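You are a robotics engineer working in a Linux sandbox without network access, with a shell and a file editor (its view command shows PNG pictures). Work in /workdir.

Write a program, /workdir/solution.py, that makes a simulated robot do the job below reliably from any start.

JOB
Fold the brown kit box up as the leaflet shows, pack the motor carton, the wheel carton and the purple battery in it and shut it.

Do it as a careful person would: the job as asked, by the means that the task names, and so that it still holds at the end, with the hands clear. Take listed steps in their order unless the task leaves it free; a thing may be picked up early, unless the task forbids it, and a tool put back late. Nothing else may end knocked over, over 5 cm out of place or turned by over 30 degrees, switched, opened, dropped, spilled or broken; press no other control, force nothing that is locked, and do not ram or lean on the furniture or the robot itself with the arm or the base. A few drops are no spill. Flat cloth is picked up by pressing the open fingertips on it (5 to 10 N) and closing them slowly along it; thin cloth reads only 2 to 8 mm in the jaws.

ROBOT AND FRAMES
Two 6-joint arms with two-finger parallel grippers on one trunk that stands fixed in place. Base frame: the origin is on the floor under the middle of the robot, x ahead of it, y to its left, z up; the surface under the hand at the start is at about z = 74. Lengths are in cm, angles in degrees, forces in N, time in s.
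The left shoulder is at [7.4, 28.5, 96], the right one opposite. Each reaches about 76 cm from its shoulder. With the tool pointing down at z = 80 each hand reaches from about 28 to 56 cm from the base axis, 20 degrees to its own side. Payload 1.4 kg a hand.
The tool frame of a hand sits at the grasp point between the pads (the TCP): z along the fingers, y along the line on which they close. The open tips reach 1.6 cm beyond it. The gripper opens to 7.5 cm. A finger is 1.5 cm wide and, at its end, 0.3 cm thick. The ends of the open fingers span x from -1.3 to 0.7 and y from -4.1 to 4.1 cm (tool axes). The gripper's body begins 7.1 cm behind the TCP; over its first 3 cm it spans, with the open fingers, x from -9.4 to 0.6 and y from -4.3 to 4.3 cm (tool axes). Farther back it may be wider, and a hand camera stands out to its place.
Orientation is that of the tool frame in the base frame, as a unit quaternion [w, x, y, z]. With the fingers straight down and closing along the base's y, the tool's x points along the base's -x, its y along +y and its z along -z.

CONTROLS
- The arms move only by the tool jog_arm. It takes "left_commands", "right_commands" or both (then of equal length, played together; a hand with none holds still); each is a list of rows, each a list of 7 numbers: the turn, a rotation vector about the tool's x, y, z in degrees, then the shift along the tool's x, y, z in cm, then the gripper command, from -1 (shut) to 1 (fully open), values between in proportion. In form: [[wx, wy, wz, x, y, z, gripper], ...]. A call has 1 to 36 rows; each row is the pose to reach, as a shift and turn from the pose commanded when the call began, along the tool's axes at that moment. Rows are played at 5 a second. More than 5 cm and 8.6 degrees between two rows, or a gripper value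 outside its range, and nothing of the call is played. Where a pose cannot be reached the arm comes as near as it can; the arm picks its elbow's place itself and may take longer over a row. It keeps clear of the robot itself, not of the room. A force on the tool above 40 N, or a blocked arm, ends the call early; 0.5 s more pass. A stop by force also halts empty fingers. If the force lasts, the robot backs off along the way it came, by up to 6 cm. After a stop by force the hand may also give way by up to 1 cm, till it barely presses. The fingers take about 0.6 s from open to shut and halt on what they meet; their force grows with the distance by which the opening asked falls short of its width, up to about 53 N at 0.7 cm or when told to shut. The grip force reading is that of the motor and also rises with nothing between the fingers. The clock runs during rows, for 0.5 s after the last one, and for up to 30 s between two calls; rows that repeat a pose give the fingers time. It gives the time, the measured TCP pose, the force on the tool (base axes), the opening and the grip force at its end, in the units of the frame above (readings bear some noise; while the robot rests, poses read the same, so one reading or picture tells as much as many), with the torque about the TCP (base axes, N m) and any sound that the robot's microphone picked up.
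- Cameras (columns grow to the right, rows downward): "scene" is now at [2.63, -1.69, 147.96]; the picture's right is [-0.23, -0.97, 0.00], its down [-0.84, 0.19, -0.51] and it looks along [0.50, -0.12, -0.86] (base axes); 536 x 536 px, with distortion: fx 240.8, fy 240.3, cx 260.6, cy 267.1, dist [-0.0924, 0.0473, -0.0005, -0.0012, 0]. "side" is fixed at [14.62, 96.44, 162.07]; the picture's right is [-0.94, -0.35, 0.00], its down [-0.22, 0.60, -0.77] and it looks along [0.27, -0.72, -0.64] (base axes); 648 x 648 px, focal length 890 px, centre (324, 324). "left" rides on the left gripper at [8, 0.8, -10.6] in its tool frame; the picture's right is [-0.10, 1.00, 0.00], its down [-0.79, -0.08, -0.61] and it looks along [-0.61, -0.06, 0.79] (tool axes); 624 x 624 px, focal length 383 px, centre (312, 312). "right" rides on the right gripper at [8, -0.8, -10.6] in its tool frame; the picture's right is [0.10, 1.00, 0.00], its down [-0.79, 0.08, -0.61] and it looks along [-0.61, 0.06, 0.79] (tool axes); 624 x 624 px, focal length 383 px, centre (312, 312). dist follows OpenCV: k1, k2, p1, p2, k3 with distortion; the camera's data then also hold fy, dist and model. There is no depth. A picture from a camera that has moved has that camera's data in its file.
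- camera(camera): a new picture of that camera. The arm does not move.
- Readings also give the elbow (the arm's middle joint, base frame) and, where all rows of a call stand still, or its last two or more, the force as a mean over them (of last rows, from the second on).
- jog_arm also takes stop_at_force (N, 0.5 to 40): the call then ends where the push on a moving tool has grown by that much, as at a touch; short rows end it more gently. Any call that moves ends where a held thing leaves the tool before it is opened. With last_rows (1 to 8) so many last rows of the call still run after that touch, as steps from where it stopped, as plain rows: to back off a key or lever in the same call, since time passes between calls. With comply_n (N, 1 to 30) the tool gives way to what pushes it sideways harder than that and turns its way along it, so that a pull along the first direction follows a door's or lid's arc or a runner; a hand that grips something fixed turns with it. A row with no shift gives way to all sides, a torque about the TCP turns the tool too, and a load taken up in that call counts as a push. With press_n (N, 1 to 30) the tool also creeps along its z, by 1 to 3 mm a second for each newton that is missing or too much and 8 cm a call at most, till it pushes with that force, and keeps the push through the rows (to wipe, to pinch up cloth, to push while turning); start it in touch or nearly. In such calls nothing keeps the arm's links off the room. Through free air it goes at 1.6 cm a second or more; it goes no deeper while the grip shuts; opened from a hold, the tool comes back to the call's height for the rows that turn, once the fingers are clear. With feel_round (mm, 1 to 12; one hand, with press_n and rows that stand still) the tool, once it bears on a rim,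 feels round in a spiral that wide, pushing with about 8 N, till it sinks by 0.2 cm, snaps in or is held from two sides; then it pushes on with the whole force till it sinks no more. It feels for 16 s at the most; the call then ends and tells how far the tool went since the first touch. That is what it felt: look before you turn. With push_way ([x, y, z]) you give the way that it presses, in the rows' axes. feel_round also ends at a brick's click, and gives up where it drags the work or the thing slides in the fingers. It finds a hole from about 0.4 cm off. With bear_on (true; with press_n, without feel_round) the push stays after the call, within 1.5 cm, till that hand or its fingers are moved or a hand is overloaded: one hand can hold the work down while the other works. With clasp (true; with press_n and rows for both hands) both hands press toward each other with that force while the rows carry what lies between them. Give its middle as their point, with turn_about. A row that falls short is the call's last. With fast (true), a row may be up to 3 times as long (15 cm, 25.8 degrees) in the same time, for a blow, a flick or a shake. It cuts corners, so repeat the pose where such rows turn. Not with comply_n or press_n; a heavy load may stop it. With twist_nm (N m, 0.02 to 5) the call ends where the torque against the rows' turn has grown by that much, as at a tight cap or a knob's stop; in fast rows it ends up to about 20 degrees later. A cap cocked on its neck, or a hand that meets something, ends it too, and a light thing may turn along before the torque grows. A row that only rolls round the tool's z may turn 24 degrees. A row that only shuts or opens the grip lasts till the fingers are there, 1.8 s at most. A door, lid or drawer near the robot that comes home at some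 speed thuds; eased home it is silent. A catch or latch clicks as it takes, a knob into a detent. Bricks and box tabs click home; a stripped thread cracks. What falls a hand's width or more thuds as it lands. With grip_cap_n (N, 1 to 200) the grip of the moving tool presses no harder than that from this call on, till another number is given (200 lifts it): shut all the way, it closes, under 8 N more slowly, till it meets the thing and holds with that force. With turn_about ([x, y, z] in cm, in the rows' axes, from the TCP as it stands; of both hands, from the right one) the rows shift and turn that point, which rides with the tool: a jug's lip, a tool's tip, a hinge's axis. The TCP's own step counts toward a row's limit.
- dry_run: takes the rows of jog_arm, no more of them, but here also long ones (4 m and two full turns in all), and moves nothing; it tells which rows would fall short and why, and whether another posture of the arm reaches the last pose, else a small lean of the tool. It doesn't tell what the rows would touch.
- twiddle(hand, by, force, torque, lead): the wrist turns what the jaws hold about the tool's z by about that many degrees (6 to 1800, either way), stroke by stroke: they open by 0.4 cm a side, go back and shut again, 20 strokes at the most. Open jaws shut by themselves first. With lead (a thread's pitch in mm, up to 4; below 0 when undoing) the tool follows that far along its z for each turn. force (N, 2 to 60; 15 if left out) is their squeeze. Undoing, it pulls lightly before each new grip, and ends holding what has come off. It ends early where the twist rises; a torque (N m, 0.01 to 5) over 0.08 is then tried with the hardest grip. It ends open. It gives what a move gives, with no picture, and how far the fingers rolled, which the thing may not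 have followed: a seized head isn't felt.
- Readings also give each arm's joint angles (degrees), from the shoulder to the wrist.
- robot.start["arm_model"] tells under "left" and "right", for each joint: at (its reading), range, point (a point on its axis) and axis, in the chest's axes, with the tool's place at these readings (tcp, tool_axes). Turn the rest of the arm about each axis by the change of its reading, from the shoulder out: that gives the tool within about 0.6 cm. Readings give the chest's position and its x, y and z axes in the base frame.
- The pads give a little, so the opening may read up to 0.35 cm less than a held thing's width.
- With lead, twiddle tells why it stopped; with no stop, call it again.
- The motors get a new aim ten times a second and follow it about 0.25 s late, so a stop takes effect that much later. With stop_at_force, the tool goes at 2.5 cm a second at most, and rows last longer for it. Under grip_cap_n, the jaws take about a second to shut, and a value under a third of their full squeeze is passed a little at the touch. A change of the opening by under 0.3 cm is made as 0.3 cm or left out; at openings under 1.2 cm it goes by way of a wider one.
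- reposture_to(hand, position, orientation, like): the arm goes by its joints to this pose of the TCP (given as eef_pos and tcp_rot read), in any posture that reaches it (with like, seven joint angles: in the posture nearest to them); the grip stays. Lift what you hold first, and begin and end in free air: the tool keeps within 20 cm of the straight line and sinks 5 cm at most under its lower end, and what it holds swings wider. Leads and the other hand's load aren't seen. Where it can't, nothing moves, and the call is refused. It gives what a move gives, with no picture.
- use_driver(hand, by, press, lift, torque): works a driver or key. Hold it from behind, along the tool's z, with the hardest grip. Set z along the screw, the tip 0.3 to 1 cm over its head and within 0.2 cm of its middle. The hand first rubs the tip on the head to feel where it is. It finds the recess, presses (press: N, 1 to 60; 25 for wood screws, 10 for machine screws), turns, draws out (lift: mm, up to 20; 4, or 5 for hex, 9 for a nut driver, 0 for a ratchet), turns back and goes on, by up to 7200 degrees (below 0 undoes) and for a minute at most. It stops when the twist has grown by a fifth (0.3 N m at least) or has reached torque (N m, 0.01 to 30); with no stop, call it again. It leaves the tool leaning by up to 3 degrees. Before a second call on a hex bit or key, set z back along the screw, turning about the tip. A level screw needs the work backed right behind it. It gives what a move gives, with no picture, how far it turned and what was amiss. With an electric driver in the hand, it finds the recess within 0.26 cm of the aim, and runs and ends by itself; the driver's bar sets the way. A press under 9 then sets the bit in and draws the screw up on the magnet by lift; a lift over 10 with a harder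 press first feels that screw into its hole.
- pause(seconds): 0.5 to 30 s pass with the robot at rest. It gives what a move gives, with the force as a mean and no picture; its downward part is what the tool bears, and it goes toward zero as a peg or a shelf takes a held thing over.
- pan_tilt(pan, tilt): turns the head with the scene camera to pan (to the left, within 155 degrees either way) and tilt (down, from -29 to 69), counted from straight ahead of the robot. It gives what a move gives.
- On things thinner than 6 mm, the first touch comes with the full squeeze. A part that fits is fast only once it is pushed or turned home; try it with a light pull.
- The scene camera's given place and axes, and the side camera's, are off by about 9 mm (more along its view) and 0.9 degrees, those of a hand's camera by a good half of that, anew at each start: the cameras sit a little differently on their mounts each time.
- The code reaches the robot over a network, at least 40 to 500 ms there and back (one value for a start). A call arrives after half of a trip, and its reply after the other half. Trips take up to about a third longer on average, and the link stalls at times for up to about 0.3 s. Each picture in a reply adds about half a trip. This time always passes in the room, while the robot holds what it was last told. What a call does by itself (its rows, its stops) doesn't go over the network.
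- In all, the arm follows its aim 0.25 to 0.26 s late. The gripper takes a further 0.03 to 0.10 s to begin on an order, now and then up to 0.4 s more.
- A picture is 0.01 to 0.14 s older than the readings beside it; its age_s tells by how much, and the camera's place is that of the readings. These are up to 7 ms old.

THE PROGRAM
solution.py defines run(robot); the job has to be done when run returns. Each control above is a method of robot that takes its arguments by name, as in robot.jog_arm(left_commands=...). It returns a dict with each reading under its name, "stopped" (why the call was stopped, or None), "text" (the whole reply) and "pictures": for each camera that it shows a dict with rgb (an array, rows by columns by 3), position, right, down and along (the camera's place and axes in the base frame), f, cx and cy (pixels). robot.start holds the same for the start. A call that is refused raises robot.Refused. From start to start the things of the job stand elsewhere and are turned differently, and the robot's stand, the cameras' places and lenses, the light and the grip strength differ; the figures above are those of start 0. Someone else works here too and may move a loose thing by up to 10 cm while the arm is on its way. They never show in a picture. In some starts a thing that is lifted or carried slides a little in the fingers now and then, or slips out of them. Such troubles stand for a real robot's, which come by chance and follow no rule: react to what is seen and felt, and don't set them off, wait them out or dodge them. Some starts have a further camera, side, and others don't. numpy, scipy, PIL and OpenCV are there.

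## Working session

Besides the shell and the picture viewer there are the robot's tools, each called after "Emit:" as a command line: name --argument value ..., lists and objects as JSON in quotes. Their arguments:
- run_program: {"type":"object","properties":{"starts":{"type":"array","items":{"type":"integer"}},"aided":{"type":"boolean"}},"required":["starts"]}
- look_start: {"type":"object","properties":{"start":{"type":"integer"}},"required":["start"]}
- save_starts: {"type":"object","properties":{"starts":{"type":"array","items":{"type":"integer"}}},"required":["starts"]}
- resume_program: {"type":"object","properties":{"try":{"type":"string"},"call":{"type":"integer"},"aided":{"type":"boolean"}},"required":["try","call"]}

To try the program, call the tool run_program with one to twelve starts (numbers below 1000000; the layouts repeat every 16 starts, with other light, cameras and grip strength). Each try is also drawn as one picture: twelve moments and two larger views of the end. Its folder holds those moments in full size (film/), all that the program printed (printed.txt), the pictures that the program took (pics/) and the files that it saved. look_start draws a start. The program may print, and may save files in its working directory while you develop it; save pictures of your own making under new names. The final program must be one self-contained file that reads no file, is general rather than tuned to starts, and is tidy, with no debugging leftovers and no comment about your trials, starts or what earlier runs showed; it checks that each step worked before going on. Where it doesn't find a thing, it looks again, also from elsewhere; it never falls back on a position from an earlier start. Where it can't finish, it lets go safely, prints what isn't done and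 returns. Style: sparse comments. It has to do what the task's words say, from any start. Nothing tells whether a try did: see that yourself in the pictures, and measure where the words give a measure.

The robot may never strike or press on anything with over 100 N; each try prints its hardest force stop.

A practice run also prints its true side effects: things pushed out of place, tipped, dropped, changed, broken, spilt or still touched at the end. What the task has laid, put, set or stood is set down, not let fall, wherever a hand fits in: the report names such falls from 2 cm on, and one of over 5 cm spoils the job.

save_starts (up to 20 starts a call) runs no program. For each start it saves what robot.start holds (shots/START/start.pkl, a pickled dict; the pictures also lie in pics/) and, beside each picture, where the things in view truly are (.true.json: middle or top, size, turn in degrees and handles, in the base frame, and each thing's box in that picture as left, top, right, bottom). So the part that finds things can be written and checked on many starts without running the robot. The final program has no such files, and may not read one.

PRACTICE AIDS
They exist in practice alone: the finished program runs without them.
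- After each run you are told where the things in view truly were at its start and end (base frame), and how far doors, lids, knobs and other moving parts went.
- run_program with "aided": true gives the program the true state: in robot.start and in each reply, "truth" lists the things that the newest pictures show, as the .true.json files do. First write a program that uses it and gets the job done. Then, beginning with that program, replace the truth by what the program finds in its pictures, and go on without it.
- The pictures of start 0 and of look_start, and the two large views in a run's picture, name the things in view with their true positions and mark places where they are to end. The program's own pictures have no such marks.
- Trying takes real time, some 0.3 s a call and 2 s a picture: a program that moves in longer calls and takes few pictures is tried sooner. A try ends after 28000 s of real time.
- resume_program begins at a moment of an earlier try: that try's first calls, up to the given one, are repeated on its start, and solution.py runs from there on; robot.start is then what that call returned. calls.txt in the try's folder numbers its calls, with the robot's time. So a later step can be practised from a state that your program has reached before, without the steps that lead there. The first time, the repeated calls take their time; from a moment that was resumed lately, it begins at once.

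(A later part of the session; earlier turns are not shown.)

```bash
cd /workdir; sed -n 1,290p dev/job.py
```

```text
OTHER = {'left': 'right', 'right': 'left'}
WORKER = {'left': 'right', 'right': 'left'}  # the hand that folds each side wall
P = {}  #DEV
MOMENT = 22.0  # N cm at which a long crease yields
LOCKED = {'front wall': 89.5, 'wall top': 84.2, 'inner wall': 95.5, 'left side': 91, 'right side': 91, 'left front ear': 89.6, 'right front ear': 89.6}
sin, cos = lambda a: math.sin(math.radians(a)), lambda a: math.cos(math.radians(a))


class Crease:
    """A crease in the box's frame at a place along it, with the way out along the flat panel and the way it folds."""
    def __init__(s, box, name, along, length):
        parent, hinge, _ = PANELS[name]
        R, t = frames(box.angles)[parent]
        n = V(*hinge[2:], 0)
        s.o = R @ (V(hinge[0], hinge[1], CARD / 2) + abs(np.cross(n, Z)) * along) + t
        s.n, s.up, s.length, s.name = R @ n, R @ Z, length, name
        s.t = np.cross(s.n, s.up)

    def way(s, angle):
        return s.n * cos(angle) + s.up * sin(angle)

    def at(s, angle, radius=None):
        """A point on the outer face of the panel, folded that far."""
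        return s.o + s.way(angle) * (radius or s.length) - s.way(angle + 90) * CARD / 2


def leaning(hand, degrees, out=0):
    """The fingers lean away from the other hand and close across the box."""
    return tool(V(math.tan(math.radians(out)), -SIDE[hand] * math.tan(math.radians(degrees)), -1), SIDE[hand] * Y)


def home(body, box, *hands):
    """Takes the hands up to where their cameras overlook the box."""
    def above(h):
        height = max(TABLE + 20, box.top() + 7) if h == 'left' else TABLE + 20
        return Aim((box.place[0] - 4, box.place[1] + 17 * SIDE[h] + 2, height), tool(V(0.1, 0, -1), V(-0.4, SIDE[h], 0)), OPEN)
    hands = hands or HANDS
    low = {h: body.arm[h].aim.eased() for h in hands if body.arm[h].aim.p[2] < TABLE + 9}
    if low:
        body.go(**{h: aim.shifted((TABLE + 10 - aim.p[2]) * Z) for h, aim in low.items()})
    body.swing(**{h: above(h) for h in hands})


def drag(body, box, table, goal):
    """Slides the blank under a fingertip of each hand, a limited way towards the goal."""
    middle = lambda place: V(*Box(*place).at(0, 7.4, 0)[:2], place[2])
    here, way = middle(box.place), middle(goal) - middle(box.place)
    way[2] = (way[2] + 180) % 360 - 180
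    way[2] = np.clip(way[2], -36, 36)
    span = np.abs(np.array([(12, 20), (8, 26.5)]) @ [abs(cos(here[2] + way[2])), abs(sin(here[2] + way[2]))]).max()
    if span > 21:
        way[0] = np.clip(table.things[abs(table.things[:, 1] - here[1]) < 14, 0].min(initial=80) - 30, table.edge + 8, 42) - here[0]
    way[:2] *= min(1, 12 / max(np.linalg.norm(way[:2]), 1))
    stages = [Box(*(m[:2] - rot(Z, m[2])[:2, 1] * 7.4), m[2]) for m in (here + way * t for t in np.linspace(0, 1, 5))]
    spots = [(u, v) for u in (-4, 0, 4) for v in (-6, 0, 6, 12, 18, 24)]
    spots += [(u, v) for u in (-11.5, 11.5) for v in (-4, 4) if abs(box.place[2]) > 45]
    choices = {}
    for h in HANDS:
        R = tool(V(0.15, -0.3 * SIDE[h], -1), -X)
        tracks = [[Aim(b.at(*spot, CARD), R) for b in stages] for spot in spots]
        choices[h] = [t for t in tracks if all(a.p[0] > table.edge + 2 and body.arm[h].room(body.arm[h].reachable(a)) > 4 for a in t[::2])]
    merit = lambda pair: min(24, *(a.p[1] - b.p[1] for a, b in zip(*pair))) + 0.2 * min(20, *(body.arm[h].room(a) for h, t in zip(HANDS, pair) for a in t[::4]))
    pair = max(itertools.product(*choices.values()), key=merit, default=None)
    if pair is None:
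        raise Trouble('the blank is out of reach')
    paths = {}
    for h, track in zip(HANDS, pair):
        a, b = track[0], track[-1]
        pull = 7 * (0.5 * (b.p - a.p) / max(np.linalg.norm(b.p - a.p), 1) - Z)
        paths[h] = [a.shifted(7 * Z), a, a.but(F=-7 * Z), *(t.but(F=pull) for t in track), b.but(F=pull), b.but(F=-7 * Z), b, b.shifted(4 * Z)]
    body.swing(**{h: p[0] for h, p in paths.items()})
    body.go(**{h: p[1:] for h, p in paths.items()}, step=1)
    box.move(*stages[-1].place)


def holder(box, hand, u, v, lean=40, turn=0, gap=4.0):
    """The aim that sets a hand on the card and presses it down lightly."""
    return box.aim((u, v, CARD), rot(Z, turn) @ leaning(hand, lean), gap, -9 * Z, V(0.6, 0, 1.6))


def push(body, hand, aims, hold, press=18, **options):
    """One hand goes through the aims while the other holds the card down against it; both end with a light load."""
    held = [hold.but(F=-press * Z - a.F * (0.6, 0.6, 0)) for a in aims[:-1]]
    body.go(**{hand: aims, OTHER[hand]: held + [hold]}, **options)


def land(body, hand, aims, hold):
    """Brings one hand down through the aims and sets the other on the card."""
    body.swing(**{hand: aims[0].eased(5 * Z), OTHER[hand]: hold.eased(5 * Z)})
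    body.go(**{hand: aims, OTHER[hand]: [hold.eased(), hold]}, step=1.2)


def leave(body, rise=6):
    body.go(**{h: [a.aim.eased(), a.aim.eased(rise * Z)] for h, a in body.arm.items()}, step=1.5)


def start_far_side(body, box, along=2.9):
    """Starts the far wall's crease by pushing on the edge of its back ear: bent up, the ear is a lever."""
    c, gap = Crease(box, 'right side', 8.33, 4.55), 5.0
    R = rot(c.t, -8) @ leaning('left', 32)
    pad = V(0.6, np.sign(R[:, 1] @ c.n) * gap / 2, 1.6)

    def aim(wall, ear, inward, across, below=0.0):
        edge = c.at(wall) + along * (Y * cos(ear) + c.way(wall + 90) * sin(ear))
        return box.aim(edge - below * Z, R, gap, c.way(wall + 90) * across - c.way(wall) * inward, pad)
    hold = holder(box, 'right', -6.5, 7.3 + along, 35, -40)
    out = box.R @ c.n
    beside = aim(0, 0, 0, -2).shifted(0.6 * out)
    engage = [aim(0, 0, 4, -4)] + [aim(0, 0, 8, -5)] * 3 + [aim(0, 0, 8, -1)]
    land(body, 'left', [beside.eased(Z), beside], hold)
    state(body, box, 'landed', 'left')  #DEV
    if box.angles['right back ear'] < 12:
        push(body, 'left', engage + [aim(3, 7, 7, 1), aim(8, 24, 6, 2), aim(10, 50, 5, 2), aim(10, 50, 0, 0).shifted(Z)], hold, step=0.7)
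        state(body, box, 'ear', 'left')  #DEV
        body.go(left=[aim(10, 50, 0, 0).shifted(2 * out + Z), beside.eased(Z + 0.3 * out), beside], step=1.2)
        state(body, box, 'again', 'left')  #DEV
    sweep = [aim(wall, ear, 9.5, 2.2, 0.5) for wall, ear in ((6, 20), (12, 32), (20, 42), (30, 45), (45, 45), (45, 45))]
    push(body, 'left', engage + sweep + [aim(35, 45, 0, 0).shifted(out)], hold, step=0.6)
    state(body, box, 'start', 'left')  #DEV
    body.go(left=aim(25, 45, 0, 0).shifted(2.5 * out))
    leave(body)
    box.angles.update({'right side': 16, 'right back ear': 18})


def raise_side(body, box, side, top=115, most=11):
    """Sweeps a started side wall up with a pad against its edge, and on with the fingertip on its face."""
    hand, name = WORKER[side], side + ' side'
    s = SIDE[hand]
    c = Crease(box, name, 2.5 * s, 4.8)
    first = box.angles[name]
    depth = min(c.at(first)[2], 1.3)

    def aim(a):
        gap = np.interp(a, (20, 45, 70), (6, 3.2, 2.4))
        R = rot(c.t, -4 if s > 0 else -12) @ leaning(hand, 32, np.interp(a, (20, 60), (8, 16)) if s > 0 else 0)
        slope = min(np.interp(a - first, (0, 12), (-25 if first < 16 else -5, 14)), max(90 - a, -62))
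        force = c.way(180 - slope) * (min(MOMENT / 4.8 / sin(min(a + 10, 90)), 8) if a < 90 else np.interp(a, (90, 110, 130, 160), (6, 7, 11, most)))
        tip = c.at(a) - Z * np.interp(a, (40, 90), (depth, 1.3)) if a < 90 else c.at(a, 3.5)
        return box.aim(tip, R, gap, force, V(0.6, np.sign(R[:, 1] @ c.n) * gap / 2, 1.6))
    hold = holder(box, OTHER[hand], -5 * s, -2.2 * s, 38, -25 if s > 0 else -5)
    beside = aim(first).eased(0.7 * box.R @ c.n)
    land(body, hand, [beside.shifted(Z), beside], hold)
    angles = np.r_[first, first, np.arange(first, 45, 4), np.arange(max(first + 5, 50), top, 10), top, top, top]
    push(body, hand, [aim(a) for a in angles] + [aim(top - 15).eased()], hold, step=0.9)
    state(body, box, 'sweep', hand)  #DEV
    body.go(**{hand: [aim(a).eased() for a in np.linspace(top - 15, 0.55 * top - 8, 4)]})
    leave(body)
    box.angles[name] = 0.52 * top


def wall_grip(box, side, angle, v=7.9, lean=22, tilt=0.0):
    """The left hand shut on a side wall, with the floor tilted up about the near crease."""
    wall, near = Crease(box, side + ' side', v, 4.8), Crease(box, 'left side', v, 4.8)
    foot = near.o + rot(wall.t, tilt) @ (wall.o - near.o)
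    return box.aim(foot + wall.way(angle) * 2.3, rot(wall.t, angle - 90) @ leaning('left', lean), 0, -2 * Z, V(0.6, 0, 1.6))


def take_wall(body, box, side, angle, **where):
    grip, out = wall_grip(box, side, angle, **where), 4.8 * cos(box.angles[side + ' side'])
    around = grip.eased((out / 2 - 2.3 * cos(angle) - 0.2) * box.R @ Crease(box, side + ' side', 0, 0).n).but(gap=abs(out) + 3.5)
    body.swing(left=around.shifted(6 * Z))
    body.go(left=around, step=1)
    body.go(left=grip.but(gap=1.6), rows=6)
    for _ in range(4):
        body.go(left=grip, hold=2)
        if body.arm['left'].gap < 0.4:
            break
    state(body, box, 'pinched', 'left')  #DEV
    if not pinching(body, 'left'):
        raise Trouble(f'the {side} side was missed')
    return grip


def let_go(body, hand, gap=3.0):
    aim = body.arm[hand].aim.eased()
    body.go(**{hand: [aim, aim.but(gap=gap), aim.but(gap=gap), aim.but(gap=gap).shifted(-6 * aim.R[:, 2])]}, rows=2)


def pinching(body, hand):
    return 0.1 < body.arm[hand].gap < 0.5


def start_near_side(body, box, tilt=70):
    """Holds the near wall on the table and swings the rest of the blank up about its crease."""
    hold = box.aim((-10.9, -3, CARD), leaning('right', 20, 12), 0, -15 * Z, V(0.6, 0, 1.6))
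    take_wall(body, box, 'right', 90)
    body.swing(right=hold.eased(5 * Z))
    body.go(right=[hold.eased(), hold.but(F=-9 * Z)], step=1.2)
    swing = [wall_grip(box, 'right', 90 + t / 3, tilt=t).eased() for t in np.linspace(0, tilt, 8)]
    body.go(left=swing, right=hold, hold=4)
    state(body, box, 'tilted', *HANDS)  #DEV
    body.go(left=swing[:2:-1], right=hold)
    body.go(right=[hold.eased(), hold.eased(V(-2, -3, 5))], step=1.2)
    body.go(left=swing[2::-1])
    state(body, box, 'down', *HANDS)  #DEV
    let_go(body, 'left')
    box.angles.update({'left side': 30, 'right side': 62})


def press_side(body, box, side, top=170, most=18):
    """Presses a side wall far over, so that it springs back to upright."""
    hand = WORKER[side]
    s = SIDE[hand]
    c = Crease(box, side + ' side', 2 * s, 4.8)
    R = tool(V(0.14 if s > 0 else 0.3, -s * 0.3, -1), s * Y)

    def aim(a, force=0.0):
        return box.aim(c.at(a, 3.2) - 0.5 * c.way(a + 90), R, 0, c.way(180 - max(90 - a, -75)) * force, TIP)
    hold = holder(box, OTHER[hand], -4 * s, -6 * s, 38, 0)
    first = box.angles[side + ' side']
    beside = aim(first).shifted(1.5 * box.R @ c.n)
    land(body, hand, [beside.shifted(2 * Z), beside], hold)
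    over = [aim(a, np.interp(a, (70, 90, 130, 170), (1, 2, 8, most))) for a in np.r_[np.arange(first, top, 10), top, top, top, top]]
    push(body, hand, over + [aim(top - 10)], hold, step=0.7)
    body.go(**{hand: [aim(a) for a in (130, 110, 90)]})
    leave(body)
    box.angles[side + ' side'] = 91


def swing_ear(body, box, name, top=168):
    """Swings an ear in over the floor with a shut hand, well past square so that it stays there."""
    hand = 'right' if 'front' in name else 'left'
    first = box.angles[name]
    c = Crease(box, name, 0, 4.2)
    c.o = c.o + c.t * (2.0 - c.o[2]) / c.t[2]
    R = leaning(hand, 31)

    def aim(a, push=1.5, clear=0.0):
        towards = c.way(a + 90)
        reach = max((R @ V(x, y, 0)) @ towards for x in (0.6, -1.6) for y in (0.6, -0.6))
        return box.aim(c.at(a) - towards * (reach + clear), R, 0, towards * push, V(0, 0, 1.6))
    beside = aim(first, 0, 2.0)
    body.swing(**{hand: beside.shifted(7 * Z)})
    body.go(**{hand: beside}, step=1.2)
    body.go(**{hand: [aim(a) for a in np.r_[np.arange(first, top, 12), top, top, top]]}, step=1.2)
    state(body, box, 'ear', hand)  #DEV
    body.go(**{hand: [aim(a, 0) for a in np.linspace(top, 75, 5)] + [aim(75, 0).shifted(7 * Z)]}, step=1.5)
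    box.angles[name] = 90


def fold_front_ear(body, box, side):
    take_wall(body, box, side, 82, v=5.5, lean=32)
    swing_ear(body, box.folded({side + ' side': 82}), side + ' front ear')
    body.go(left=wall_grip(box, side, 94, v=5.5, lean=32), hold=2)
    let_go(body, 'left')
    box.angles.update({side + ' side': 88, side + ' front ear': 90})


def start_front(body, box, tilt=38):
    """Holds the front wall on the table and swings the rest of the box up about its crease."""
    hold = box.aim((2, -12.0, CARD), leaning('right', 36, 6), 0, -13 * Z, V(0.6, 0, 1.6))
    grip = take_wall(body, box, 'right', 90, v=5.5, lean=36)
    body.swing(right=hold.eased(8 * Z))
    body.go(right=[hold.eased(), hold.but(F=-9 * Z)], step=1.2)
    swing = [grip.eased().about(box.at(0, -8.65, 0), box.R @ X, t) for t in np.linspace(0, tilt, 6)]
    body.go(left=swing, right=hold, hold=3)
    state(body, box, 'tilted', *HANDS)  #DEV
    body.go(left=swing[:2:-1], right=hold)
    body.go(right=[hold.eased(), hold.eased(V(0, -5, 8))], step=1.2)
    body.go(left=swing[2::-1] + [grip])
    state(body, box, 'down', *HANDS)  #DEV
    let_go(body, 'left')
    box.angles['front wall'] = 18


def on_flap(box, wall, top, inner, radius, force=0.0, slope=None, room=None, lean=20):
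    """The right hand's inner fingertip on the inner wall; with room, the outer one stands that far from the front wall."""
    c = Crease(box.folded({'front wall': wall, 'wall top': top}), 'inner wall', 0, 4.45)
    front, total = Crease(box, 'front wall', 0, 4.8), wall + top + inner
    R = rot(X, lean) @ tool(V(0.04, 0, -1), -X)
    across = R[:, 1] * np.sign(R[1, 1])
    facing = inner + max(80 - total, 0)
    tip = c.at(inner) - (4.45 - radius) * c.way(facing)
    normal = front.way(wall + 90)
    gap = 0.0 if room is None else np.clip(((tip - front.at(wall)) @ normal + room) / (across @ normal), 0, OPEN)
    along = c.way(facing + 90) if slope is None else Y * cos(slope) + Z * sin(slope)
    return box.aim(tip, R, gap, along * force, V(-0.2, np.sign(R[1, 1]) * (gap / 2 + 0.3 * (total < 160)), 1.6))


def roll_front(body, box):
    """Pushes the front wall upright, rolls the inner wall over the ears, and squeezes the two till the tabs click."""
    wall, top, inner = (box.angles[n] for n in ('front wall', 'wall top', 'inner wall'))
    hold = holder(box, 'left', 0, 3, 38, 0)
    beside = on_flap(box, wall, top, inner, 2.7).shifted(-2 * box.R @ Y)
    land(body, 'right', [beside.eased(2 * Z), beside], hold)
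    up = [on_flap(box, a, top + 3, inner + 3, 2.3, 3, room=np.interp(a, (35, 85), (0, 5)) if a > 35 else None) for a in np.arange(wall, 86, 10)]
    over = [on_flap(box, 91, a, 8, 2.2, 4.5, -a * 1.05, 4.6 - a / 25) for a in (10, 25, 40, 55) if a > top]
    down = [on_flap(box, 91, *row) for row in (
```

```bash
cd /workdir; sed -n 291,520p dev/job.py; cat dev/pack.py dev/main.py
```

```text
        (70, 9, 2.3, 5.5, -72, 1.8), (85, 10, 2.4, 6.5, -80, 0.9), (92, 22, 2.6, 7, -80, 0.3), (94, 32, 2.8, 7, -75, 0.1, 15),
        (96, 42, 3.3, 6, -70, 0, 8), (96, 52, 4.2, 5, -70, 0, 3))]
    push(body, 'right', up + over + down + down[-1:] * 2, hold, step=0.6)
    shut = box.aim((0, -8.3, 0.5), tool(V(0.04, 0, -1), -X), 0, V(0, 0, -2), V(-0.2, 0, 1.6))
    body.go(right=shut.shifted(0.9 * box.R @ Y).but(gap=2.8, F=-4 * Z), rows=3, hold=2)
    state(body, box, 'low', 'right')  #DEV
    body.go(right=shut, rows=4, hold=3)
    state(body, box, 'shut', 'right')  #DEV
    body.go(right=shut.but(F=-14 * Z), hold=4, grip_cap_n=6)
    state(body, box, 'seat', 'right')  #DEV
    body.go(right=[shut.eased(), shut.eased().but(gap=OPEN), shut.eased(11 * Z).but(gap=OPEN)], rows=3, grip_cap_n=200)
    leave(body)
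    box.angles.update(LOCKED)


def box_grip(box):
    return box.aim((1, -8.3, 1.2), tool(V(0.36, 0, -1), -X), 0, -3 * Z, V(-0.2, 0, 1.6))


def holding(body, box):
    arm = body.arm['right']
    return 0.55 < arm.gap < 1.35 and np.linalg.norm(arm.place(TIP) - box_grip(box).p) < 3.5


def take_box(body, box):
    """The right hand shuts on the doubled front wall, to hold the box and to move it."""
    grip = box_grip(box)
    body.swing(right=grip.eased(7 * Z).but(gap=4))
    body.go(right=grip.eased().but(gap=4), step=1.2)
    body.go(right=grip, hold=4, grip_cap_n=200)
    state(body, box, 'taken', 'right')  #DEV
    if not holding(body, box):
        raise Trouble('the front wall was missed')


def release_box(body, box):
    slide(body, box, *box.place)
    let_go(body, 'right', 4)


def fold_back_ear(body, box, side):
    swing_ear(body, box, side + ' back ear')


def flap_grip(box, angles, slant=38):
    """The left hand shut on the lid's flap, from its free edge."""
    box = box.folded(angles)
    c = Crease(box, 'lid flap', 0, 3.95)
    way = c.way(box.angles['lid flap'])
    return box.aim(c.o + 1.3 * way, tool(X * sin(slant) - way * cos(slant), -X), 0, (0, 0, 0), V(-0.2, 0, 1.6))


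def slope(box):
    return box.angles['back wall'] + box.angles['lid']


def take_flap(body, box):
    """Tips the box forward as far as it takes to get the lid off the table, and shuts the left hand on the flap."""
    slide(body, box, *box.place, max(33 - slope(box), 0))
    first = flap_grip(box, {'back wall': box.angles['back wall'] - box.tilt / 12})
    body.swing(left=first.shifted(-5 * first.R[:, 2] + 6 * Z).but(gap=OPEN))
    body.go(left=[first.shifted(-5 * first.R[:, 2]).but(gap=OPEN), first.but(gap=OPEN)], step=1.2)
    body.go(left=first, rows=5, hold=3)
    state(body, box, 'pinched', *HANDS)  #DEV
    if not pinching(body, 'left'):
        raise Trouble('the flap was missed')


def lead_flap(body, box, path, **options):
    """Both hands go through rows of tilt, back wall, lid and flap angles and a pull."""
    boxes = [box.moved(*box.place, row[0]) for row in path]
    pulls = [flap_grip(b, dict(zip(('back wall', 'lid', 'lid flap'), row[1:4]))).but(F=b.R @ V(0, -1, 3) * row[4]) for b, row in zip(boxes, path)]
    body.go(left=pulls, right=[box_grip(b) for b in boxes], **options)
    box.move(*box.place, path[-1][0])


def raise_back(body, box):
    take_flap(body, box)
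    rows = (0.6, 16, 9, 0, 0), (0.25, 30, 18, 0, 0), (0, 42, 26, 0, 0), (0, 58, 30, -5, 0.5), (0, 78, 34, -14, 1)
    lead_flap(body, box, [(box.tilt * share, *row) for share, *row in rows], hold=2)
    state(body, box, 'up', *HANDS)  #DEV
    lead_flap(body, box, [(0, 56, 28, 0, 0), (0, 38, 10, 0, 0)])
    let_go(body, 'left', 5)
    box.angles.update({'back wall': 38, 'lid': 5, 'lid flap': 0})


def fold_flap(body, box, top=152):
    """Folds the flap far over, with the lid lowered as the wrist needs it."""
    take_flap(body, box)
    first, last = V(box.tilt, *(box.angles[n] for n in ('back wall', 'lid', 'lid flap'))), V(0, 5, 3, top)
    path = [first + (last - first) * V(*[np.interp(t, (0.2, 0.85), (0, 1))] * 3, t) for t in np.linspace(0, 1, 11)]
    lead_flap(body, box, [(*row, 0) for row in path], hold=6)
    state(body, box, 'flap', *HANDS)  #DEV
    lead_flap(body, box, [(0, 5, 3, a, 0) for a in np.linspace(top, 90, 4)])
    let_go(body, 'left', 4)
    box.angles.update({'back wall': 6, 'lid': 2, 'lid flap': 70})


def slide(body, box, *goal):
    """Moves the box that the right hand holds over the table; the goal may include a tilt."""
    here, there = V(*box.place, box.tilt), V(*goal, 0)[:4]
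    body.go(right=[box_grip(box.moved(*(here + (there - here) * t))) for t in np.linspace(0, 1, 6)[1:]], hold=2)
    box.move(*there)


def wing_grip(box, side, angle, slant=18):
    """The left hand shut on a wing of the lid, from its upper end."""
    c, up = Crease(box, side + ' lid wing', 25.8, 3.95), frames(box.angles)['lid'][0] @ Y
    return box.aim(c.o + 2.3 * c.way(angle), tool(-up * cos(slant) - c.way(angle) * sin(slant), -c.way(angle)), 0, (0, 0, 0), V(0.6, 0, 1.6))


def wing_pose(body, box, table):
    """The place and tilt of the box at which the left wrist can roll both wings, with the lid clear of the robot's stand."""
    arm, best = body.arm['left'], None
    for x, y, yaw in itertools.product(range(36, 46, 2), range(6, 17, 2), (40, 46, 52)):
        there = box.moved(x, y, yaw, max(58 - slope(box), 0))
        if table.gap(there.place, (-11, -13), (11, 10)) > 0 and there.at(0, -8.8, 0)[0] > table.edge + 9:
            grips = [wing_grip(there, side, a) for side in HANDS for a in (35, 90, 150)]
            grips += [grip.shifted(-5 * grip.R[:, 2]) for grip in grips[::3]]
            merit = min(arm.room(grip) - 20 * (not arm.free(grip)) for grip in grips)
            if best is None or merit > best[0]:
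                best = merit, x, y, yaw, there.tilt
    if best is None:
        raise Trouble('there is no room to turn the box')
    print('wing pose', best)  #DEV
    return V(*best[1:])


def fold_wing(body, box, side, top=156):
    """Shuts the left hand on a wing and rolls the wrist."""
    arm, name = body.arm['left'], side + ' lid wing'
    for first in np.arange(box.angles[name], 70, 5):
        around = wing_grip(box, side, box.angles[name]).but(R=wing_grip(box, side, first).R, gap=5)
        if arm.free(wing_grip(box, side, first)) and arm.free(around.shifted(-5 * around.R[:, 2])):
            break
    body.swing(left=around.shifted(-5 * around.R[:, 2]))
    body.go(left=around, step=1.2)
    body.go(left=wing_grip(box, side, first), rows=5, hold=3)
    state(body, box, f'pinched {first:.0f}', 'left')  #DEV
    if not pinching(body, 'left'):
        raise Trouble(f'the {name} was missed')
    body.go(left=[wing_grip(box, side, a) for a in np.linspace(first, top, 12)], hold=3)
    state(body, box, 'wing', 'left')  #DEV
    body.go(left=[wing_grip(box, side, a) for a in np.linspace(top, 92, 5)])
    let_go(body, 'left', 4)
    box.angles[name] = 82


def press_wing(body, box, side):
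    """One fingertip pins the lid to the table, and the shutting jaws draw the other over the wing and press it flat."""
    inward = X * SIDE[side]

    def aim(gap, down=0.0, share=0.0):
        lean = np.interp(gap, (1.8, 3.5), (14, 23))
        R = tool(-inward * sin(lean) - Z * cos(lean), Y)
        lid, place = frames({n: box.angles[n] * share for n in ('back wall', 'lid')})['lid']
        return box.aim(lid @ (V(0, 22.5, CARD) - 3.6 * inward) + place, R, gap, -down * Z, V(0, np.sign(R[:, 1] @ inward) * gap / 2, 1.6))
    body.swing(left=aim(OPEN, 0, 1).shifted(8 * Z))
    body.go(left=[aim(OPEN, 0, share) for share in (1, 0.5, 0)] + [aim(OPEN, 10)], step=1.2, hold=1)
    over = [aim(gap, np.interp(gap, (1.5, 6), (23, 14))) for gap in np.arange(7, 1.7, -0.4)]
    body.go(left=over + over[-1:] * 5 + [aim(1.8, 12)])
    state(body, box, 'pressed', 'left')  #DEV
    body.go(left=[aim(gap, 10) for gap in (3, 4, 5, 6, OPEN)] + [aim(OPEN), aim(OPEN).shifted(9 * Z)])
    box.angles.update({side + ' lid wing': 96, 'back wall': 1, 'lid': 1})


def on_lid(box, back, lid, radius, force=0.0, ahead=0.0):
    """The left hand's shut fingertips on the outside of the lid."""
    c = Crease(box.folded({'back wall': back}), 'lid', 0, radius)
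    lean = np.interp(box.tilt + back + lid, (50, 100, 180), (58, 48, 25)) + box.tilt
    R = rot(X, -lean) @ tool(V(0.5, 0, -1), -X)
    return box.aim(c.at(lid) - 0.3 * c.way(lid + 90), R, 0, force * c.way(lid + 90) - ahead * Y, V(-0.2, 0, 1.6))


def behind_lid(body, box):
    behind = on_lid(box, box.angles['back wall'] - 10, box.angles['lid'], 14)
    away = rot(Z, box.place[2]) @ Y
    body.swing(left=behind.shifted(7 * away + 12 * Z))
    body.go(left=[behind.shifted(7 * away + 2 * Z), behind])


def leave_lid(body, box):
    aim, away = body.arm['left'].aim.eased(), rot(Z, box.place[2]) @ Y
    body.go(left=[aim.shifted(7 * away + 2 * Z), aim.shifted(7 * away + 12 * Z)])


def lift_lid(body, box):
    """Tips the box to get a finger under the lid, and pushes back wall and lid up with it."""
    tilt = max(35 - slope(box), 0)
    slide(body, box, *box.place, tilt)
    behind_lid(body, box)
    rows = (tilt * 0.7, 10, 5, 14, 0.5), (tilt * 0.35, 24, 12, 14, 1), (0, 38, 18, 14, 1), (0, 62, 24, 12, 1.5), (0, 78, 25, 11, 2), (0, 90, 26, 10, 2)
    body.go(left=[on_lid(box.moved(*box.place, t), *row) for t, *row in rows], right=[box_grip(box.moved(*box.place, row[0])) for row in rows], hold=2)
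    box.move(*box.place)
    state(body, box, 'up', *HANDS)  #DEV
    body.go(left=[on_lid(box, *row) for row in ((78, 20, 10), (56, 12, 12), (30, 4, 14))])
    leave_lid(body, box)
    box.angles.update({'back wall': 38, 'lid': 6})


def shoehorn(box, lean=35, gap=2.1):
    """The right hand astride the front wall: the outer finger is a stop for the box, the back of the inner one leads the flap in."""
    R = rot(X, lean) @ tool(V(0.3, 0, -1), -X)
    return box.aim((1, -8.9, 4.2), R, gap, Y, V(-0.2, -np.sign(R[1, 1]) * gap / 2, 1.6))


def shut_lid(body, box):
    """Pushes the lid over from behind, by short moves so as to notice a jam."""
    back, lid, left = box.angles['back wall'], box.angles['lid'], body.arm['left']
    horn = shoehorn(box)
    body.swing(right=horn.eased(box.R @ V(0, -3, 6)))
    body.go(right=[horn.eased(box.R @ V(0, -1, 0.5)), horn.eased()], step=1)
    behind_lid(body, box)
    up = [on_lid(box, *row) for row in ((back + 8, lid + 6, 13.5, 1), (62, 24, 12, 1.5), (78, 26, 9, 2.5), (90, 28, 6.5, 3.5)) if row[0] > back]
    body.go(left=up, right=horn, step=1.2, hold=2)
    for angles, slack in (((35, 42, 48), 0.7), ((56, 62), 1.3), ((69, 75), 1.9)):
        body.go(left=[on_lid(box, 90, a, 6.5, 4, 1.5) for a in angles], step=0.7, hold=2)
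        state(body, box, 'down', *HANDS)  #DEV
        if left.place()[2] - left.aim.p[2] > slack:
            body.go(left=[on_lid(box, *row) for row in ((90, 28, 6.5), (70, 20, 9), (45, 10, 13))])
            leave_lid(body, box)
            box.angles.update({'back wall': 42, 'lid': 14})
            return
    body.go(right=horn.eased(-2.2 * horn.R[:, 2]), rows=3)
    body.go(left=on_lid(box, 90, 90, 6.5, 10, 1.5), hold=3)
    state(body, box, 'pressed', *HANDS)  #DEV
    body.go(left=[on_lid(box, 90, 90, 6.5), on_lid(box, 90, 90, 6.5).shifted(10 * Z)], right=horn.eased(-8 * horn.R[:, 2]), step=1)
    box.angles.update({'back wall': 88, 'lid': 92, 'lid flap': 87})


SLOTS_IN_BOX = {'motor carton': (3.8, 0.8), 'wheel carton': (-3.4, 3.2), 'purple battery': (-3.4, -2.8)}


def item_grip(point, heading, tilt, gap, side=0.0):
    """The jaws about a thing on the surface at that point, with the fingers pointing along the heading and down."""
    ahead = rot(Z, heading) @ X
    return Aim(point + 1.15 * Z, rot(ahead, side) @ tool(ahead * sin(tilt) - Z * cos(tilt), -ahead), gap, at=V(-0.2, 0, 1.0))


def choose_grip(arm, item):
    """The grip on the thing that is in reach and least askew, and the width that it shuts on."""
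    options = []
    for quarter, tilt, side in itertools.product(range(4), (22, 29, 36), (0, 9, -9, 18, -18)):
        width = item.size[1 - quarter % 2]
        grip = item_grip(item.foot, item.yaw + 90 * quarter, tilt, min(width + 2.4, OPEN), side)
        room = min(arm.room(grip), arm.room(grip.shifted(8 * Z)))
        cost = abs(side) / 9 + (tilt - 22) / 14 + 0.2 * width + 2 * (width > 5.5) + max(12 - room, 0) / 3 + 2 * item.crowded(grip)
        options.append((cost, len(options), grip, width))
    return min(options)[2:]


def pack(body, box, item):
    """Sets a thing down at its place in the box. It is sighted anew before the fingers go down."""
    arm = body.arm['right']
    for _ in range(4):
        grip, width = choose_grip(arm, item)
        above = grip.shifted(-3 * grip.R[:, 2] + 5 * Z)
        if np.linalg.norm(arm.aim.tcp - above.tcp) < 2 and np.linalg.norm(rotvec(arm.aim.R.T @ above.R)) < 25:
            break
        body.swing(right=above.but(gap=OPEN))
        sight_item(body, box, item, 'right')
    else:
        raise Trouble(f'the {item.name} does not lie still')
    body.go(right=[grip.shifted(4 * Z), grip], step=1.2, hold=1)
    held = grip.but(gap=0)
    body.go(right=held, hold=6, grip_cap_n=30)
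    state(body, box, f'gripped {width}', 'right')  #DEV
    if abs(arm.gap - width + 0.1) > 0.6:
        raise Trouble(f'the {item.name} was missed')
    slot = item_grip(box.at(*SLOTS_IN_BOX[item.name], CARD), box.place[2] + 90, 24, 0)
    body.go(right=held.shifted(7 * Z), carrying=True)
    body.go(right=slot.shifted(7.5 * Z), by_joints=True, carrying=True, hold=2)
    body.go(right=[slot.shifted(Z), slot.but(F=-3 * Z)], step=0.8, hold=2, carrying=True)
    state(body, box, 'set', 'right')  #DEV
    if abs(arm.gap - width + 0.1) > 0.8:
        raise Trouble(f'the {item.name} was lost on the way')
    free = slot.but(gap=min(width + 1.4, OPEN))
    body.go(right=[slot, free, free, free.shifted(4 * Z), free.shifted(8 * Z)], rows=2, grip_cap_n=200)
    item.put(box.at(*SLOTS_IN_BOX[item.name], CARD), box.place[2] + 90 * (width == item.size[1]))


def off(box, goal, reach=1.5, turn=5):
    d = box.place - goal[:3]
    return np.hypot(*d[:2]) > reach or abs((d[2] + 180) % 360 - 180) > turn


def shut(box):
    return slope(box) > 172 and box.angles['back wall'] > 80


def tray_step(box, table):
    """The next step while the front wall is not locked."""
    A = box.angles
    goal = table.spot(38.5, 12, 8 if A['right side'] < 40 else 13.5, (-14, -23), (17, 34))
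    if off(box, goal, 2, 6) and A['front wall'] < 10:
        return drag, table, goal
    for side, start in (('right', start_far_side), ('left', start_near_side)):
        if A[side + ' side'] < 12:
            return start,
        if A[side + ' side'] < 45:
            return raise_side, side
    for side in ('right', 'left'):
        if A[side + ' side'] < (78 if A[side + ' front ear'] > 75 else 84):
            return press_side, side
    for side in HANDS:
        if A[side + ' front ear'] < 75:
            return fold_front_ear, side
    return (start_front,) if A['front wall'] < 9 else (roll_front,)


def lid_step(body, box, table):
    """The next step for back wall and lid, and where the box should stand for it."""
    A, place = box.angles, table.spot(39, 10, 13.5, (-12, -14), (16, 34))
    for side in HANDS:
        if A[side + ' back ear'] < 78:
            return place, fold_back_ear, side
    for side in HANDS:
        if A[side + ' lid wing'] < 62:
            return (place, raise_back) if slope(box) < 25 else (wing_pose(body, box, table), fold_wing, side)
    if A['lid flap'] < 58:
        return place, fold_flap
    for side in HANDS:
        if A[side + ' lid wing'] < 89.5:
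            return place, press_wing, side
    if slope(box) < 28:
        return place, lift_lid
    return table.spot(38, 7, 11, (-12, -14), (14, 30)), None


def next_step(body, box, table, items):
    if box.angles['inner wall'] < 85:
        return tray_step(box, table)
    if not shut(box):
        goal, *step = lid_step(body, box, table)
        goal = np.append(goal, 0)[:4]
        if off(box, goal, 2.5, 7) or abs(box.tilt - goal[3]) > 6:
            step = slide, *goal
        if step[0]:
            return step if holding(body, box) else (take_box,)
        if holding(body, box):
            return release_box,
        for item in items:
            if not item.packed(box):
                return pack, item
        return shut_lid,


def work(body):
    box, table = survey(body)
    items = [Item(name) for name in ITEMS]
    proceed(body, box, table, items)


def proceed(body, box, table, items):
    tries = {}
    while step := next_step(body, box, table, items):
        action, *arguments = step
        name = ' '.join([action.__name__.replace('_', ' ')] + [str(a) for a in arguments if isinstance(a, (str, Item))])
        tries[name] = tries.get(name, 0) + 1
        if tries[name] > (14 if action in (drag, slide, take_box) else 8 if action is start_far_side else 4):
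            raise Trouble(f'could not {name}')
        if begin_step(body, box, name, arguments, items): return  #DEV
        try:
            action(body, box, *arguments)
        except Trouble as why:
            print(f'{name}: {why}')
            body.recover(('left',) if holding(body, box) else HANDS)
        if action is not take_box:
            home(body, box, *(('left',) if holding(body, box) else HANDS))
            look(body, box, items)
```

```bash
cd /workdir; cat dev/debug.py dev/e54.py dev/mock.py show.sh dev/lib.py
```

```text
import builtins, pickle, time, base64, zlib, traceback
np.set_printoptions(suppress=True, linewidth=220, precision=2)
_out = open('out.txt', 'w')
def print(*a):
    builtins.print(*a, file=_out, flush=True)

class D:
    T, fresh, log, pics, calls, clock, last, cps = {}, [], [], [], 0, 0.0, None, {}

def _back():
    t = D.T['brown kit box']
    q = (V(*D.T['lid']['centre']) - t['centre']) @ rot(Z, t['yaw']) @ rot(X, t['tilt'])
    def miss(b):
        R, o = frames({'back wall': b, 'lid': D.T['lid']['now']})['lid']
        return np.linalg.norm((R @ V(0, 21.625, 0.15) + o - (0, 0, 0.15) - q)[1:])
    D.T['back wall'] = dict(D.T.get('back wall', {}), now=float(min(np.arange(-45, 100, 0.5), key=miss)))

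def _note(r):
    for t in r.get('truth') or []:
        D.T[t['name'].replace('brown kit box ', '')] = t
    if 'lid' in [t['name'].replace('brown kit box ', '') for t in r.get('truth') or []] and 'brown kit box' in D.T: _back()
    D.fresh = [t['name'].replace('brown kit box ', '') for t in r.get('truth') or []]
    if 'clock' in r: D.clock = r['clock']
    if 'left_eef_pos' in r: D.last = r

_call = Body.call
def _logged(s, control, **kw):
    r = _call(s, control, **kw)
    D.calls += 1
    _note(r)
    D.log.append((D.calls, control, {k: v for k, v in r.items() if k not in ('pictures', 'truth', 'text')}))
    if control == 'camera':
        D.pics.append(dict(call=D.calls, cam=kw['camera'], pic=r['pictures'][kw['camera']], arms={h: dict(vars(a), aim=dict(vars(a.aim)), lags=0) for h, a in s.arm.items()}))
    else:
        for line in r['text'].split('\n'):
            k = line.split(':')[0]
            if not (k.startswith(('left_', 'right_', 'chest', 'head', 'clock')) or 'joints allow' in k or 'so far' in k):
                print('   !!', D.calls, line)
    return r
Body.call = _logged

def true_box(box):
    t = D.T['brown kit box']
    tilt = t['tilt'] if t['tilt'] > 1.5 else 0
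    box.move(*(V(*t['centre']) + rot(Z, t['yaw']) @ V(0, 8.8 * (1 - cos(tilt)) + 0.15 * sin(tilt), 0))[:2], t['yaw'], tilt)
    for n in NAMES[1:]:
        if (n in D.fresh or n == 'back wall' and 'lid' in D.fresh) and 'now' in D.T[n]: box.angles[n] = D.T[n]['now']

SHORT = {n: ''.join(w[0] for w in n.split()).upper() for n in NAMES}
SHORT.update({'lid': 'LID', 'lid flap': 'FLAP'})
def state(body, box, tag='', *hands):
    t = D.T.get('brown kit box')
    msg = f"[{D.calls} {D.clock:.0f}s] {tag}:"
    if t:
        d = box.local(V(*t['centre']))
        msg += f" box {d[0]:.1f} {d[1]:.1f} {d[2]:.1f} y{(t['yaw'] - box.place[2] + 180) % 360 - 180:.0f} t{t['tilt']:.0f} | " + ' '.join(f"{SHORT[n]} {D.T[n]['now']:.0f}" for n in NAMES if (n in D.fresh or n == 'back wall' and 'lid' in D.fresh) and not (box.angles['inner wall'] > 85 and n in LOCKED and abs(D.T[n]['now'] - LOCKED[n]) < 4) and 'now' in D.T[n] and abs(D.T[n]['now']) > 0.5)
    f = lambda v: ','.join(f'{x:.1f}' for x in v)
    for h in hands:
        a = body.arm[h]
        msg += f" | {h[0]} {f(box.local(a.place()))} e {f((a.place() - a.aim.p) @ box.R)} F {','.join(f'{x:.0f}' for x in a.force() @ box.R)} g {a.gap:.1f}/{D.last[h + '_gripper_force']:.0f}"
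    print(msg)
    D.cps[D.calls] = snapshot(body, box)

def snapshot(body, box):
    arms = {h: dict(vars(a), aim=dict(vars(a.aim))) for h, a in body.arm.items()}
    return pickle.dumps(dict(arms=arms, box=vars(box), calls=D.calls, T=D.T, head=body.head, table=D.table and vars(D.table), items=[vars(i) for i in D.items]))

def restore(robot):
    S = pickle.loads(zlib.decompress(base64.b64decode(SAVED)))
    body = Body.__new__(Body); body.robot = robot; body.arm = {}; body.head = S.get('head')
    for h, d in S['arms'].items():
        a = body.arm[h] = Arm.__new__(Arm); a.unsure = True; vars(a).update(d); a.aim = Aim(**d['aim'])
    box = Box(0, 0, 0); vars(box).update(S['box'])
    D.calls, D.T = S['calls'], S['T']
    D.table = Table.__new__(Table); vars(D.table).update(S.get('table') or dict(edge=23, things=np.zeros((0, 2))))
    D.items = [Item(n) for n in ITEMS]
    for i, d in zip(D.items, S.get('items', ())): vars(i).update(d)
    if 'lid' in D.T: _back()
    if type(robot).__name__ == 'Mock': robot.resume(body, D.T)
    return body, box

def begin(robot):
    body = Body(robot)
    D.items = [Item(n) for n in ITEMS]
    if MOCK(body):
        for h in HANDS: body.settle(h, PARKED[h])
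        box = Box(0, 0, 0); true_box(box); D.table = Table.__new__(Table); vars(D.table).update(robot.table)
    else:
        box, D.table = survey(body)
        print('edge', D.table.edge, 'far', D.table.things[(D.table.things[:, 1] > 0), 0].min(initial=99), [a.offset.round(1) for a in body.arm.values()])
    state(body, box, 'cal')
    if P.get('aided'): true_items()
    return body, box

def run(robot):
    _note(robot.start)
    D.side = 'side' in robot.start.get('pictures', {}) or globals().get('HAS_SIDE')
    body = None
    try:
        body, box = restore(robot) if 'SAVED' in globals() else begin(robot)
        if type(robot).__name__ == 'Mock': robot.body, robot.box = body, box
        exp(body, box)
    except Trouble as e:
        print('FAILED', e, [f'{f.name}:{f.lineno}' for f in traceback.extract_tb(e.__traceback__)][1:4])
        if body: state(body, box, 'at failure', *HANDS)
    finally:
        pickle.dump((D.log, D.pics, D.looks), open('log.pkl', 'wb'))
        pickle.dump(D.cps, open('cps.pkl', 'wb'))

MOCK = lambda body: type(body.robot).__name__ == 'Mock'
D.table, D.items, D.looks, D.step = None, [], [], ''

def begin_step(body, box, name, arguments, items):
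    D.step = name
    D.cps[D.calls] = snapshot(body, box)
    print(f'## {D.calls} {name}', *[np.round(a, 1) for a in arguments if isinstance(a, (float, int, np.ndarray))])
    return any(name.startswith(k) for k in P.get('stop', ()))

def true_items():
    for i in D.items:
        t = D.T.get(i.name)
        if t: i.put(V(*t['centre'][:2], t['foot_top_z'][0]), t['yaw'])

def gather(body, box, cameras, kind):
    """Takes the pictures, and keeps them with the expected and the true state."""
    first, fresh = len(D.pics), set()
    views = []
    for c in cameras + ['side'] * bool(D.side and P.get('aided')):
        v = body.view(c); fresh |= set(D.fresh); D.pics[-1]['pose'] = v.p, v.R
        if c != 'side': views.append(v)
    D.fresh = list(fresh)
    D.looks.append(dict(kind=kind, step=D.step, call=D.calls, pics=list(range(first, len(D.pics))), box=pickle.loads(pickle.dumps(vars(box))), items=[dict(vars(i)) for i in D.items],
                        truth={n: D.T[n] for n in D.T if n in fresh or n == 'back wall' and 'lid' in fresh}))
    return views

def look(body, box, items=()):
    if MOCK(body): return
    gather(body, box, ['left', 'right', 'scene'], 'box')
    state(body, box, 'look')
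    true_box(box); true_items()

def sight_item(body, box, item, camera):
    if MOCK(body): return
    gather(body, box, [camera], item.name); true_items()
P.update(aided=1)
def exp(body, box):
    proceed(body, box, D.table, D.items)
import sys, json, glob, os, runpy, pickle
sys.path.insert(0,'/workdir/dev')
from kin import *
import coll
class Mock:
    body=None
    class Refused(Exception): pass
    def __init__(s, n):
        s.start=pickle.load(open(f'/workdir/shots/{n}/start.pkl','rb'))
        T={}
        for f in glob.glob(f'/workdir/shots/{n}/pics/*.true.json'):
            for t in json.load(open(f))['things']: T[t['name']]=t
        if len(sys.argv)>4: T['brown kit box']['centre'][:2]=map(float,sys.argv[2:4]); T['brown kit box']['yaw']=float(sys.argv[4])
        s.start['truth']=list(T.values()); s.trace=[]; s.near={}
        t=T['blue parts tray']; g=np.array([(a,b,0) for a in np.arange(-5.75,6,.5) for b in np.arange(-12,12.1,.5)])@rot(Z,t['yaw']).T+t['centre']
        far=[69,66,61,60.5,55.5,70,66,59.5,53.5,54,58,61.5,62,54,70,68][n%16]
        s.table=dict(edge=[26,27,26.5,22.5,21.5,29.5,28.5,22.5,22,21,22,23,21.5,21.5,29,25][n%16],things=np.vstack([g[:,:2],[(far,y) for y in range(-8,36)]]))
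        s.items=[T[k]['centre'] for k in ('motor carton','wheel carton','purple battery')]
        s.cur=dict(s.start,text='clock: 0'); s.P={h:(np.array(s.start[h+'_eef_pos']),quat_R(s.start[h+'_tcp_rot'])) for h in HANDS}
    def resume(s, body, T):
        s.cur['truth']=list(T.values())
        for h,a in body.arm.items(): s.P[h]=fk(h,a.sent); s.put(h,*fk(h,a.q))
    def put(s,h,p,R): s.cur[h+'_eef_pos']=list(p); s.cur[h+'_tcp_rot']=R_quat(R)
    def reposture_to(s,hand,position,orientation):
        s.P[hand]=np.array(position),quat_R(orientation); s.put(hand,*s.P[hand]); return dict(s.cur)
    def jog_arm(s, left_commands=None, right_commands=None, **kw):
        part=sys._getframe(3).f_locals['part']; hands=sys._getframe(3).f_locals['hands']; body=sys._getframe(3).f_locals['s']
        f=sys._getframe(3); 
        while f.f_code.co_name in ('play','go','swing','<lambda>','push','land','leave'): f=f.f_back
        for row in part:
            Q={h:(row[hands.index(h)][0],row[hands.index(h)][2]) if h in hands else (body.arm[h].sent,body.arm[h].aim) for h in HANDS}
            A={h:ik(h,Q[h][1].tcp,Q[h][1].R) for h in HANDS}; g={h:Q[h][1].gap for h in HANDS}
            v=[coll.apart(A['left'],A['right'],*g.values()),coll.apart(Q['left'][0],Q['right'][0],*g.values()),min(min(coll.plate(h,A[h],g[h]),coll.plate(h,Q[h][0],g[h])) for h in HANDS),min(coll.floor(h,A[h],g[h]) for h in HANDS),min(body.arm[h].room(Q[h][1]) for h in HANDS),0,coll.items(A['right'],g['right'],s.items) if f.f_code.co_name!='pack' else 9]
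            k=f"""{f.f_code.co_name}:{f.f_lineno}:{f.f_locals.get("side",f.f_locals.get("name",""))}"""; s.near[k]=np.minimum(s.near.get(k,99),v)
        off=np.max([abs(r[0]-body.arm[h].joints(r[2])) for row in part for h,r in zip(hands,row)],0); s.near[k][5]=min(s.near[k][5],-max(np.linalg.norm(rotvec(fk(h,r[0])[1].T@fk(h,body.arm[h].joints(r[2]))[1])) for h,r in zip(hands,part[-1])))
        if os.environ.get('OFF') and off.max()>9: print(sys._getframe(1).f_globals['D'].calls+1,k,off.round(0),np.max([np.linalg.norm(fk(h,r[0])[0]-fk(h,body.arm[h].joints(r[2]))[0]) for row in part for h,r in zip(hands,row)]).round(1))
        for row in part: s.trace.append({h:(dict(vars(row[hands.index(h)][2])) if h in hands else dict(vars(body.arm[h].aim))) for h in HANDS})
        for h,rows in (('left',left_commands),('right',right_commands)):
            if rows is None: continue
            assert 1<=len(rows)<=36
            p0,R0=s.P[h]; pp,Rp=p0,R0
            for row in rows:
                R=R0@turned(row[:3]); p=p0+R0@row[3:6]
                k=3 if kw.get('fast') else 1
                assert np.linalg.norm(p-pp)<=5*k and np.linalg.norm(rotvec(R.T@Rp))<=8.6*k, ('row too long',np.linalg.norm(p-pp),np.linalg.norm(rotvec(R.T@Rp)))
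                pp,Rp=p,R
            s.P[h]=(p,R); s.put(h,*fk(h,body.arm[h].joints(part[-1][hands.index(h)][2]))); s.cur[h+'_finger_gap']=(rows[-1][6]+1)*3.75 or (f.f_locals['width'] if f.f_code.co_name=='pack' else 0.9 if h=='right' and (f.f_code.co_name=='take_box' or s.cur[h+'_finger_gap']==0.9) else 0.2)
        s.cur['clock']+=len(part)*0.2+0.7
        return dict(s.cur)
    def camera(s,camera): return dict(pictures={camera:s.start['pictures'].get(camera,s.start['pictures']['scene'])},truth=s.cur['truth'])
    def pause(s,seconds): return s.cur
    def pan_tilt(s,**k): return s.cur
if __name__=='__main__':
    os.chdir('/workdir/tmp')
    m=Mock(int(sys.argv[1])); runpy.run_path(os.environ.get('SOL','/workdir/solution.py'))['run'](m); pickle.dump(m.trace,open('trace.pkl','wb'))
    bad=[l for l in open('out.txt') if 'FAILED' in l or 'cannot' in l or 'missed' in l][:3]
    print(bad or 'mock ok', round(m.cur['clock']))
    for k,v in m.near.items():
        if (v<(2,1.5,1,0.5,4,-15,0.5)).any(): print('  near',k,'arms/sent/plate/table/joint/endlag/items',v.round(1))
#!/bin/bash
# show.sh [cols] [size]: output and pictures of the newest run
R=${RUN:-$(ls -d runs/* | tail -1)}; echo $R; cat $R/out.txt 2>/dev/null | cut -c1-260; tail -5 $R/printed.txt | cut -c1-300
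F=$(ls $R/pics/*.png | grep -v /000_); [ -n "$F" ] && python3 dev/mont.py tmp/a.png ${1:-4} ${2:-480} $F
import sys,pickle,json,glob,os,time
for _f in ('kin','model','see','body','sight'): exec(open(f'/workdir/dev/{_f}.py').read())
np.set_printoptions(suppress=True,linewidth=200,precision=2)
def draw(view,pose,angles,scores=None,edges=None,k=1):
    im=cv2.resize(view.rgb[...,::-1],None,fx=k,fy=k,interpolation=cv2.INTER_CUBIC).copy()
    e=Edges(view,pose,angles,2); sc=e.score(np.zeros(len(e.ids)))
    for p,s in zip(e.uv,sc): cv2.circle(im,(int((p[0]+.5)*k*8-4),int((p[1]+.5)*k*8-4)),10,(0,255,0) if s>0.3 else (0,0,255) if s<-0.3 else (0,255,255),-1,cv2.LINE_AA,3)
    return im
def grid(ims,cols,sz=None,out='/workdir/tmp/a.png'):
    ims=[cv2.resize(i,(sz,sz),interpolation=cv2.INTER_AREA) if sz else i for i in ims]
    while len(ims)%cols: ims.append(ims[0]*0)
    cv2.imwrite(out,np.vstack([np.hstack(ims[i:i+cols]) for i in range(0,len(ims),cols)]))
def start(n): return pickle.load(open(f'/workdir/shots/{n}/start.pkl','rb'))
def truth(n):
    return {t['name'].replace('brown kit box ',''):t for f in glob.glob(f'/workdir/shots/{n}/pics/*.true.json') for t in json.load(open(f))['things']}
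def truebox(T): t=T['brown kit box']; return Box(*t['centre'][:2],t['yaw'])
def loadpic(f):
    d=json.load(open(f.replace('.png','.json'))); d['rgb']=cv2.imread(f)[...,::-1].copy(); return d
```

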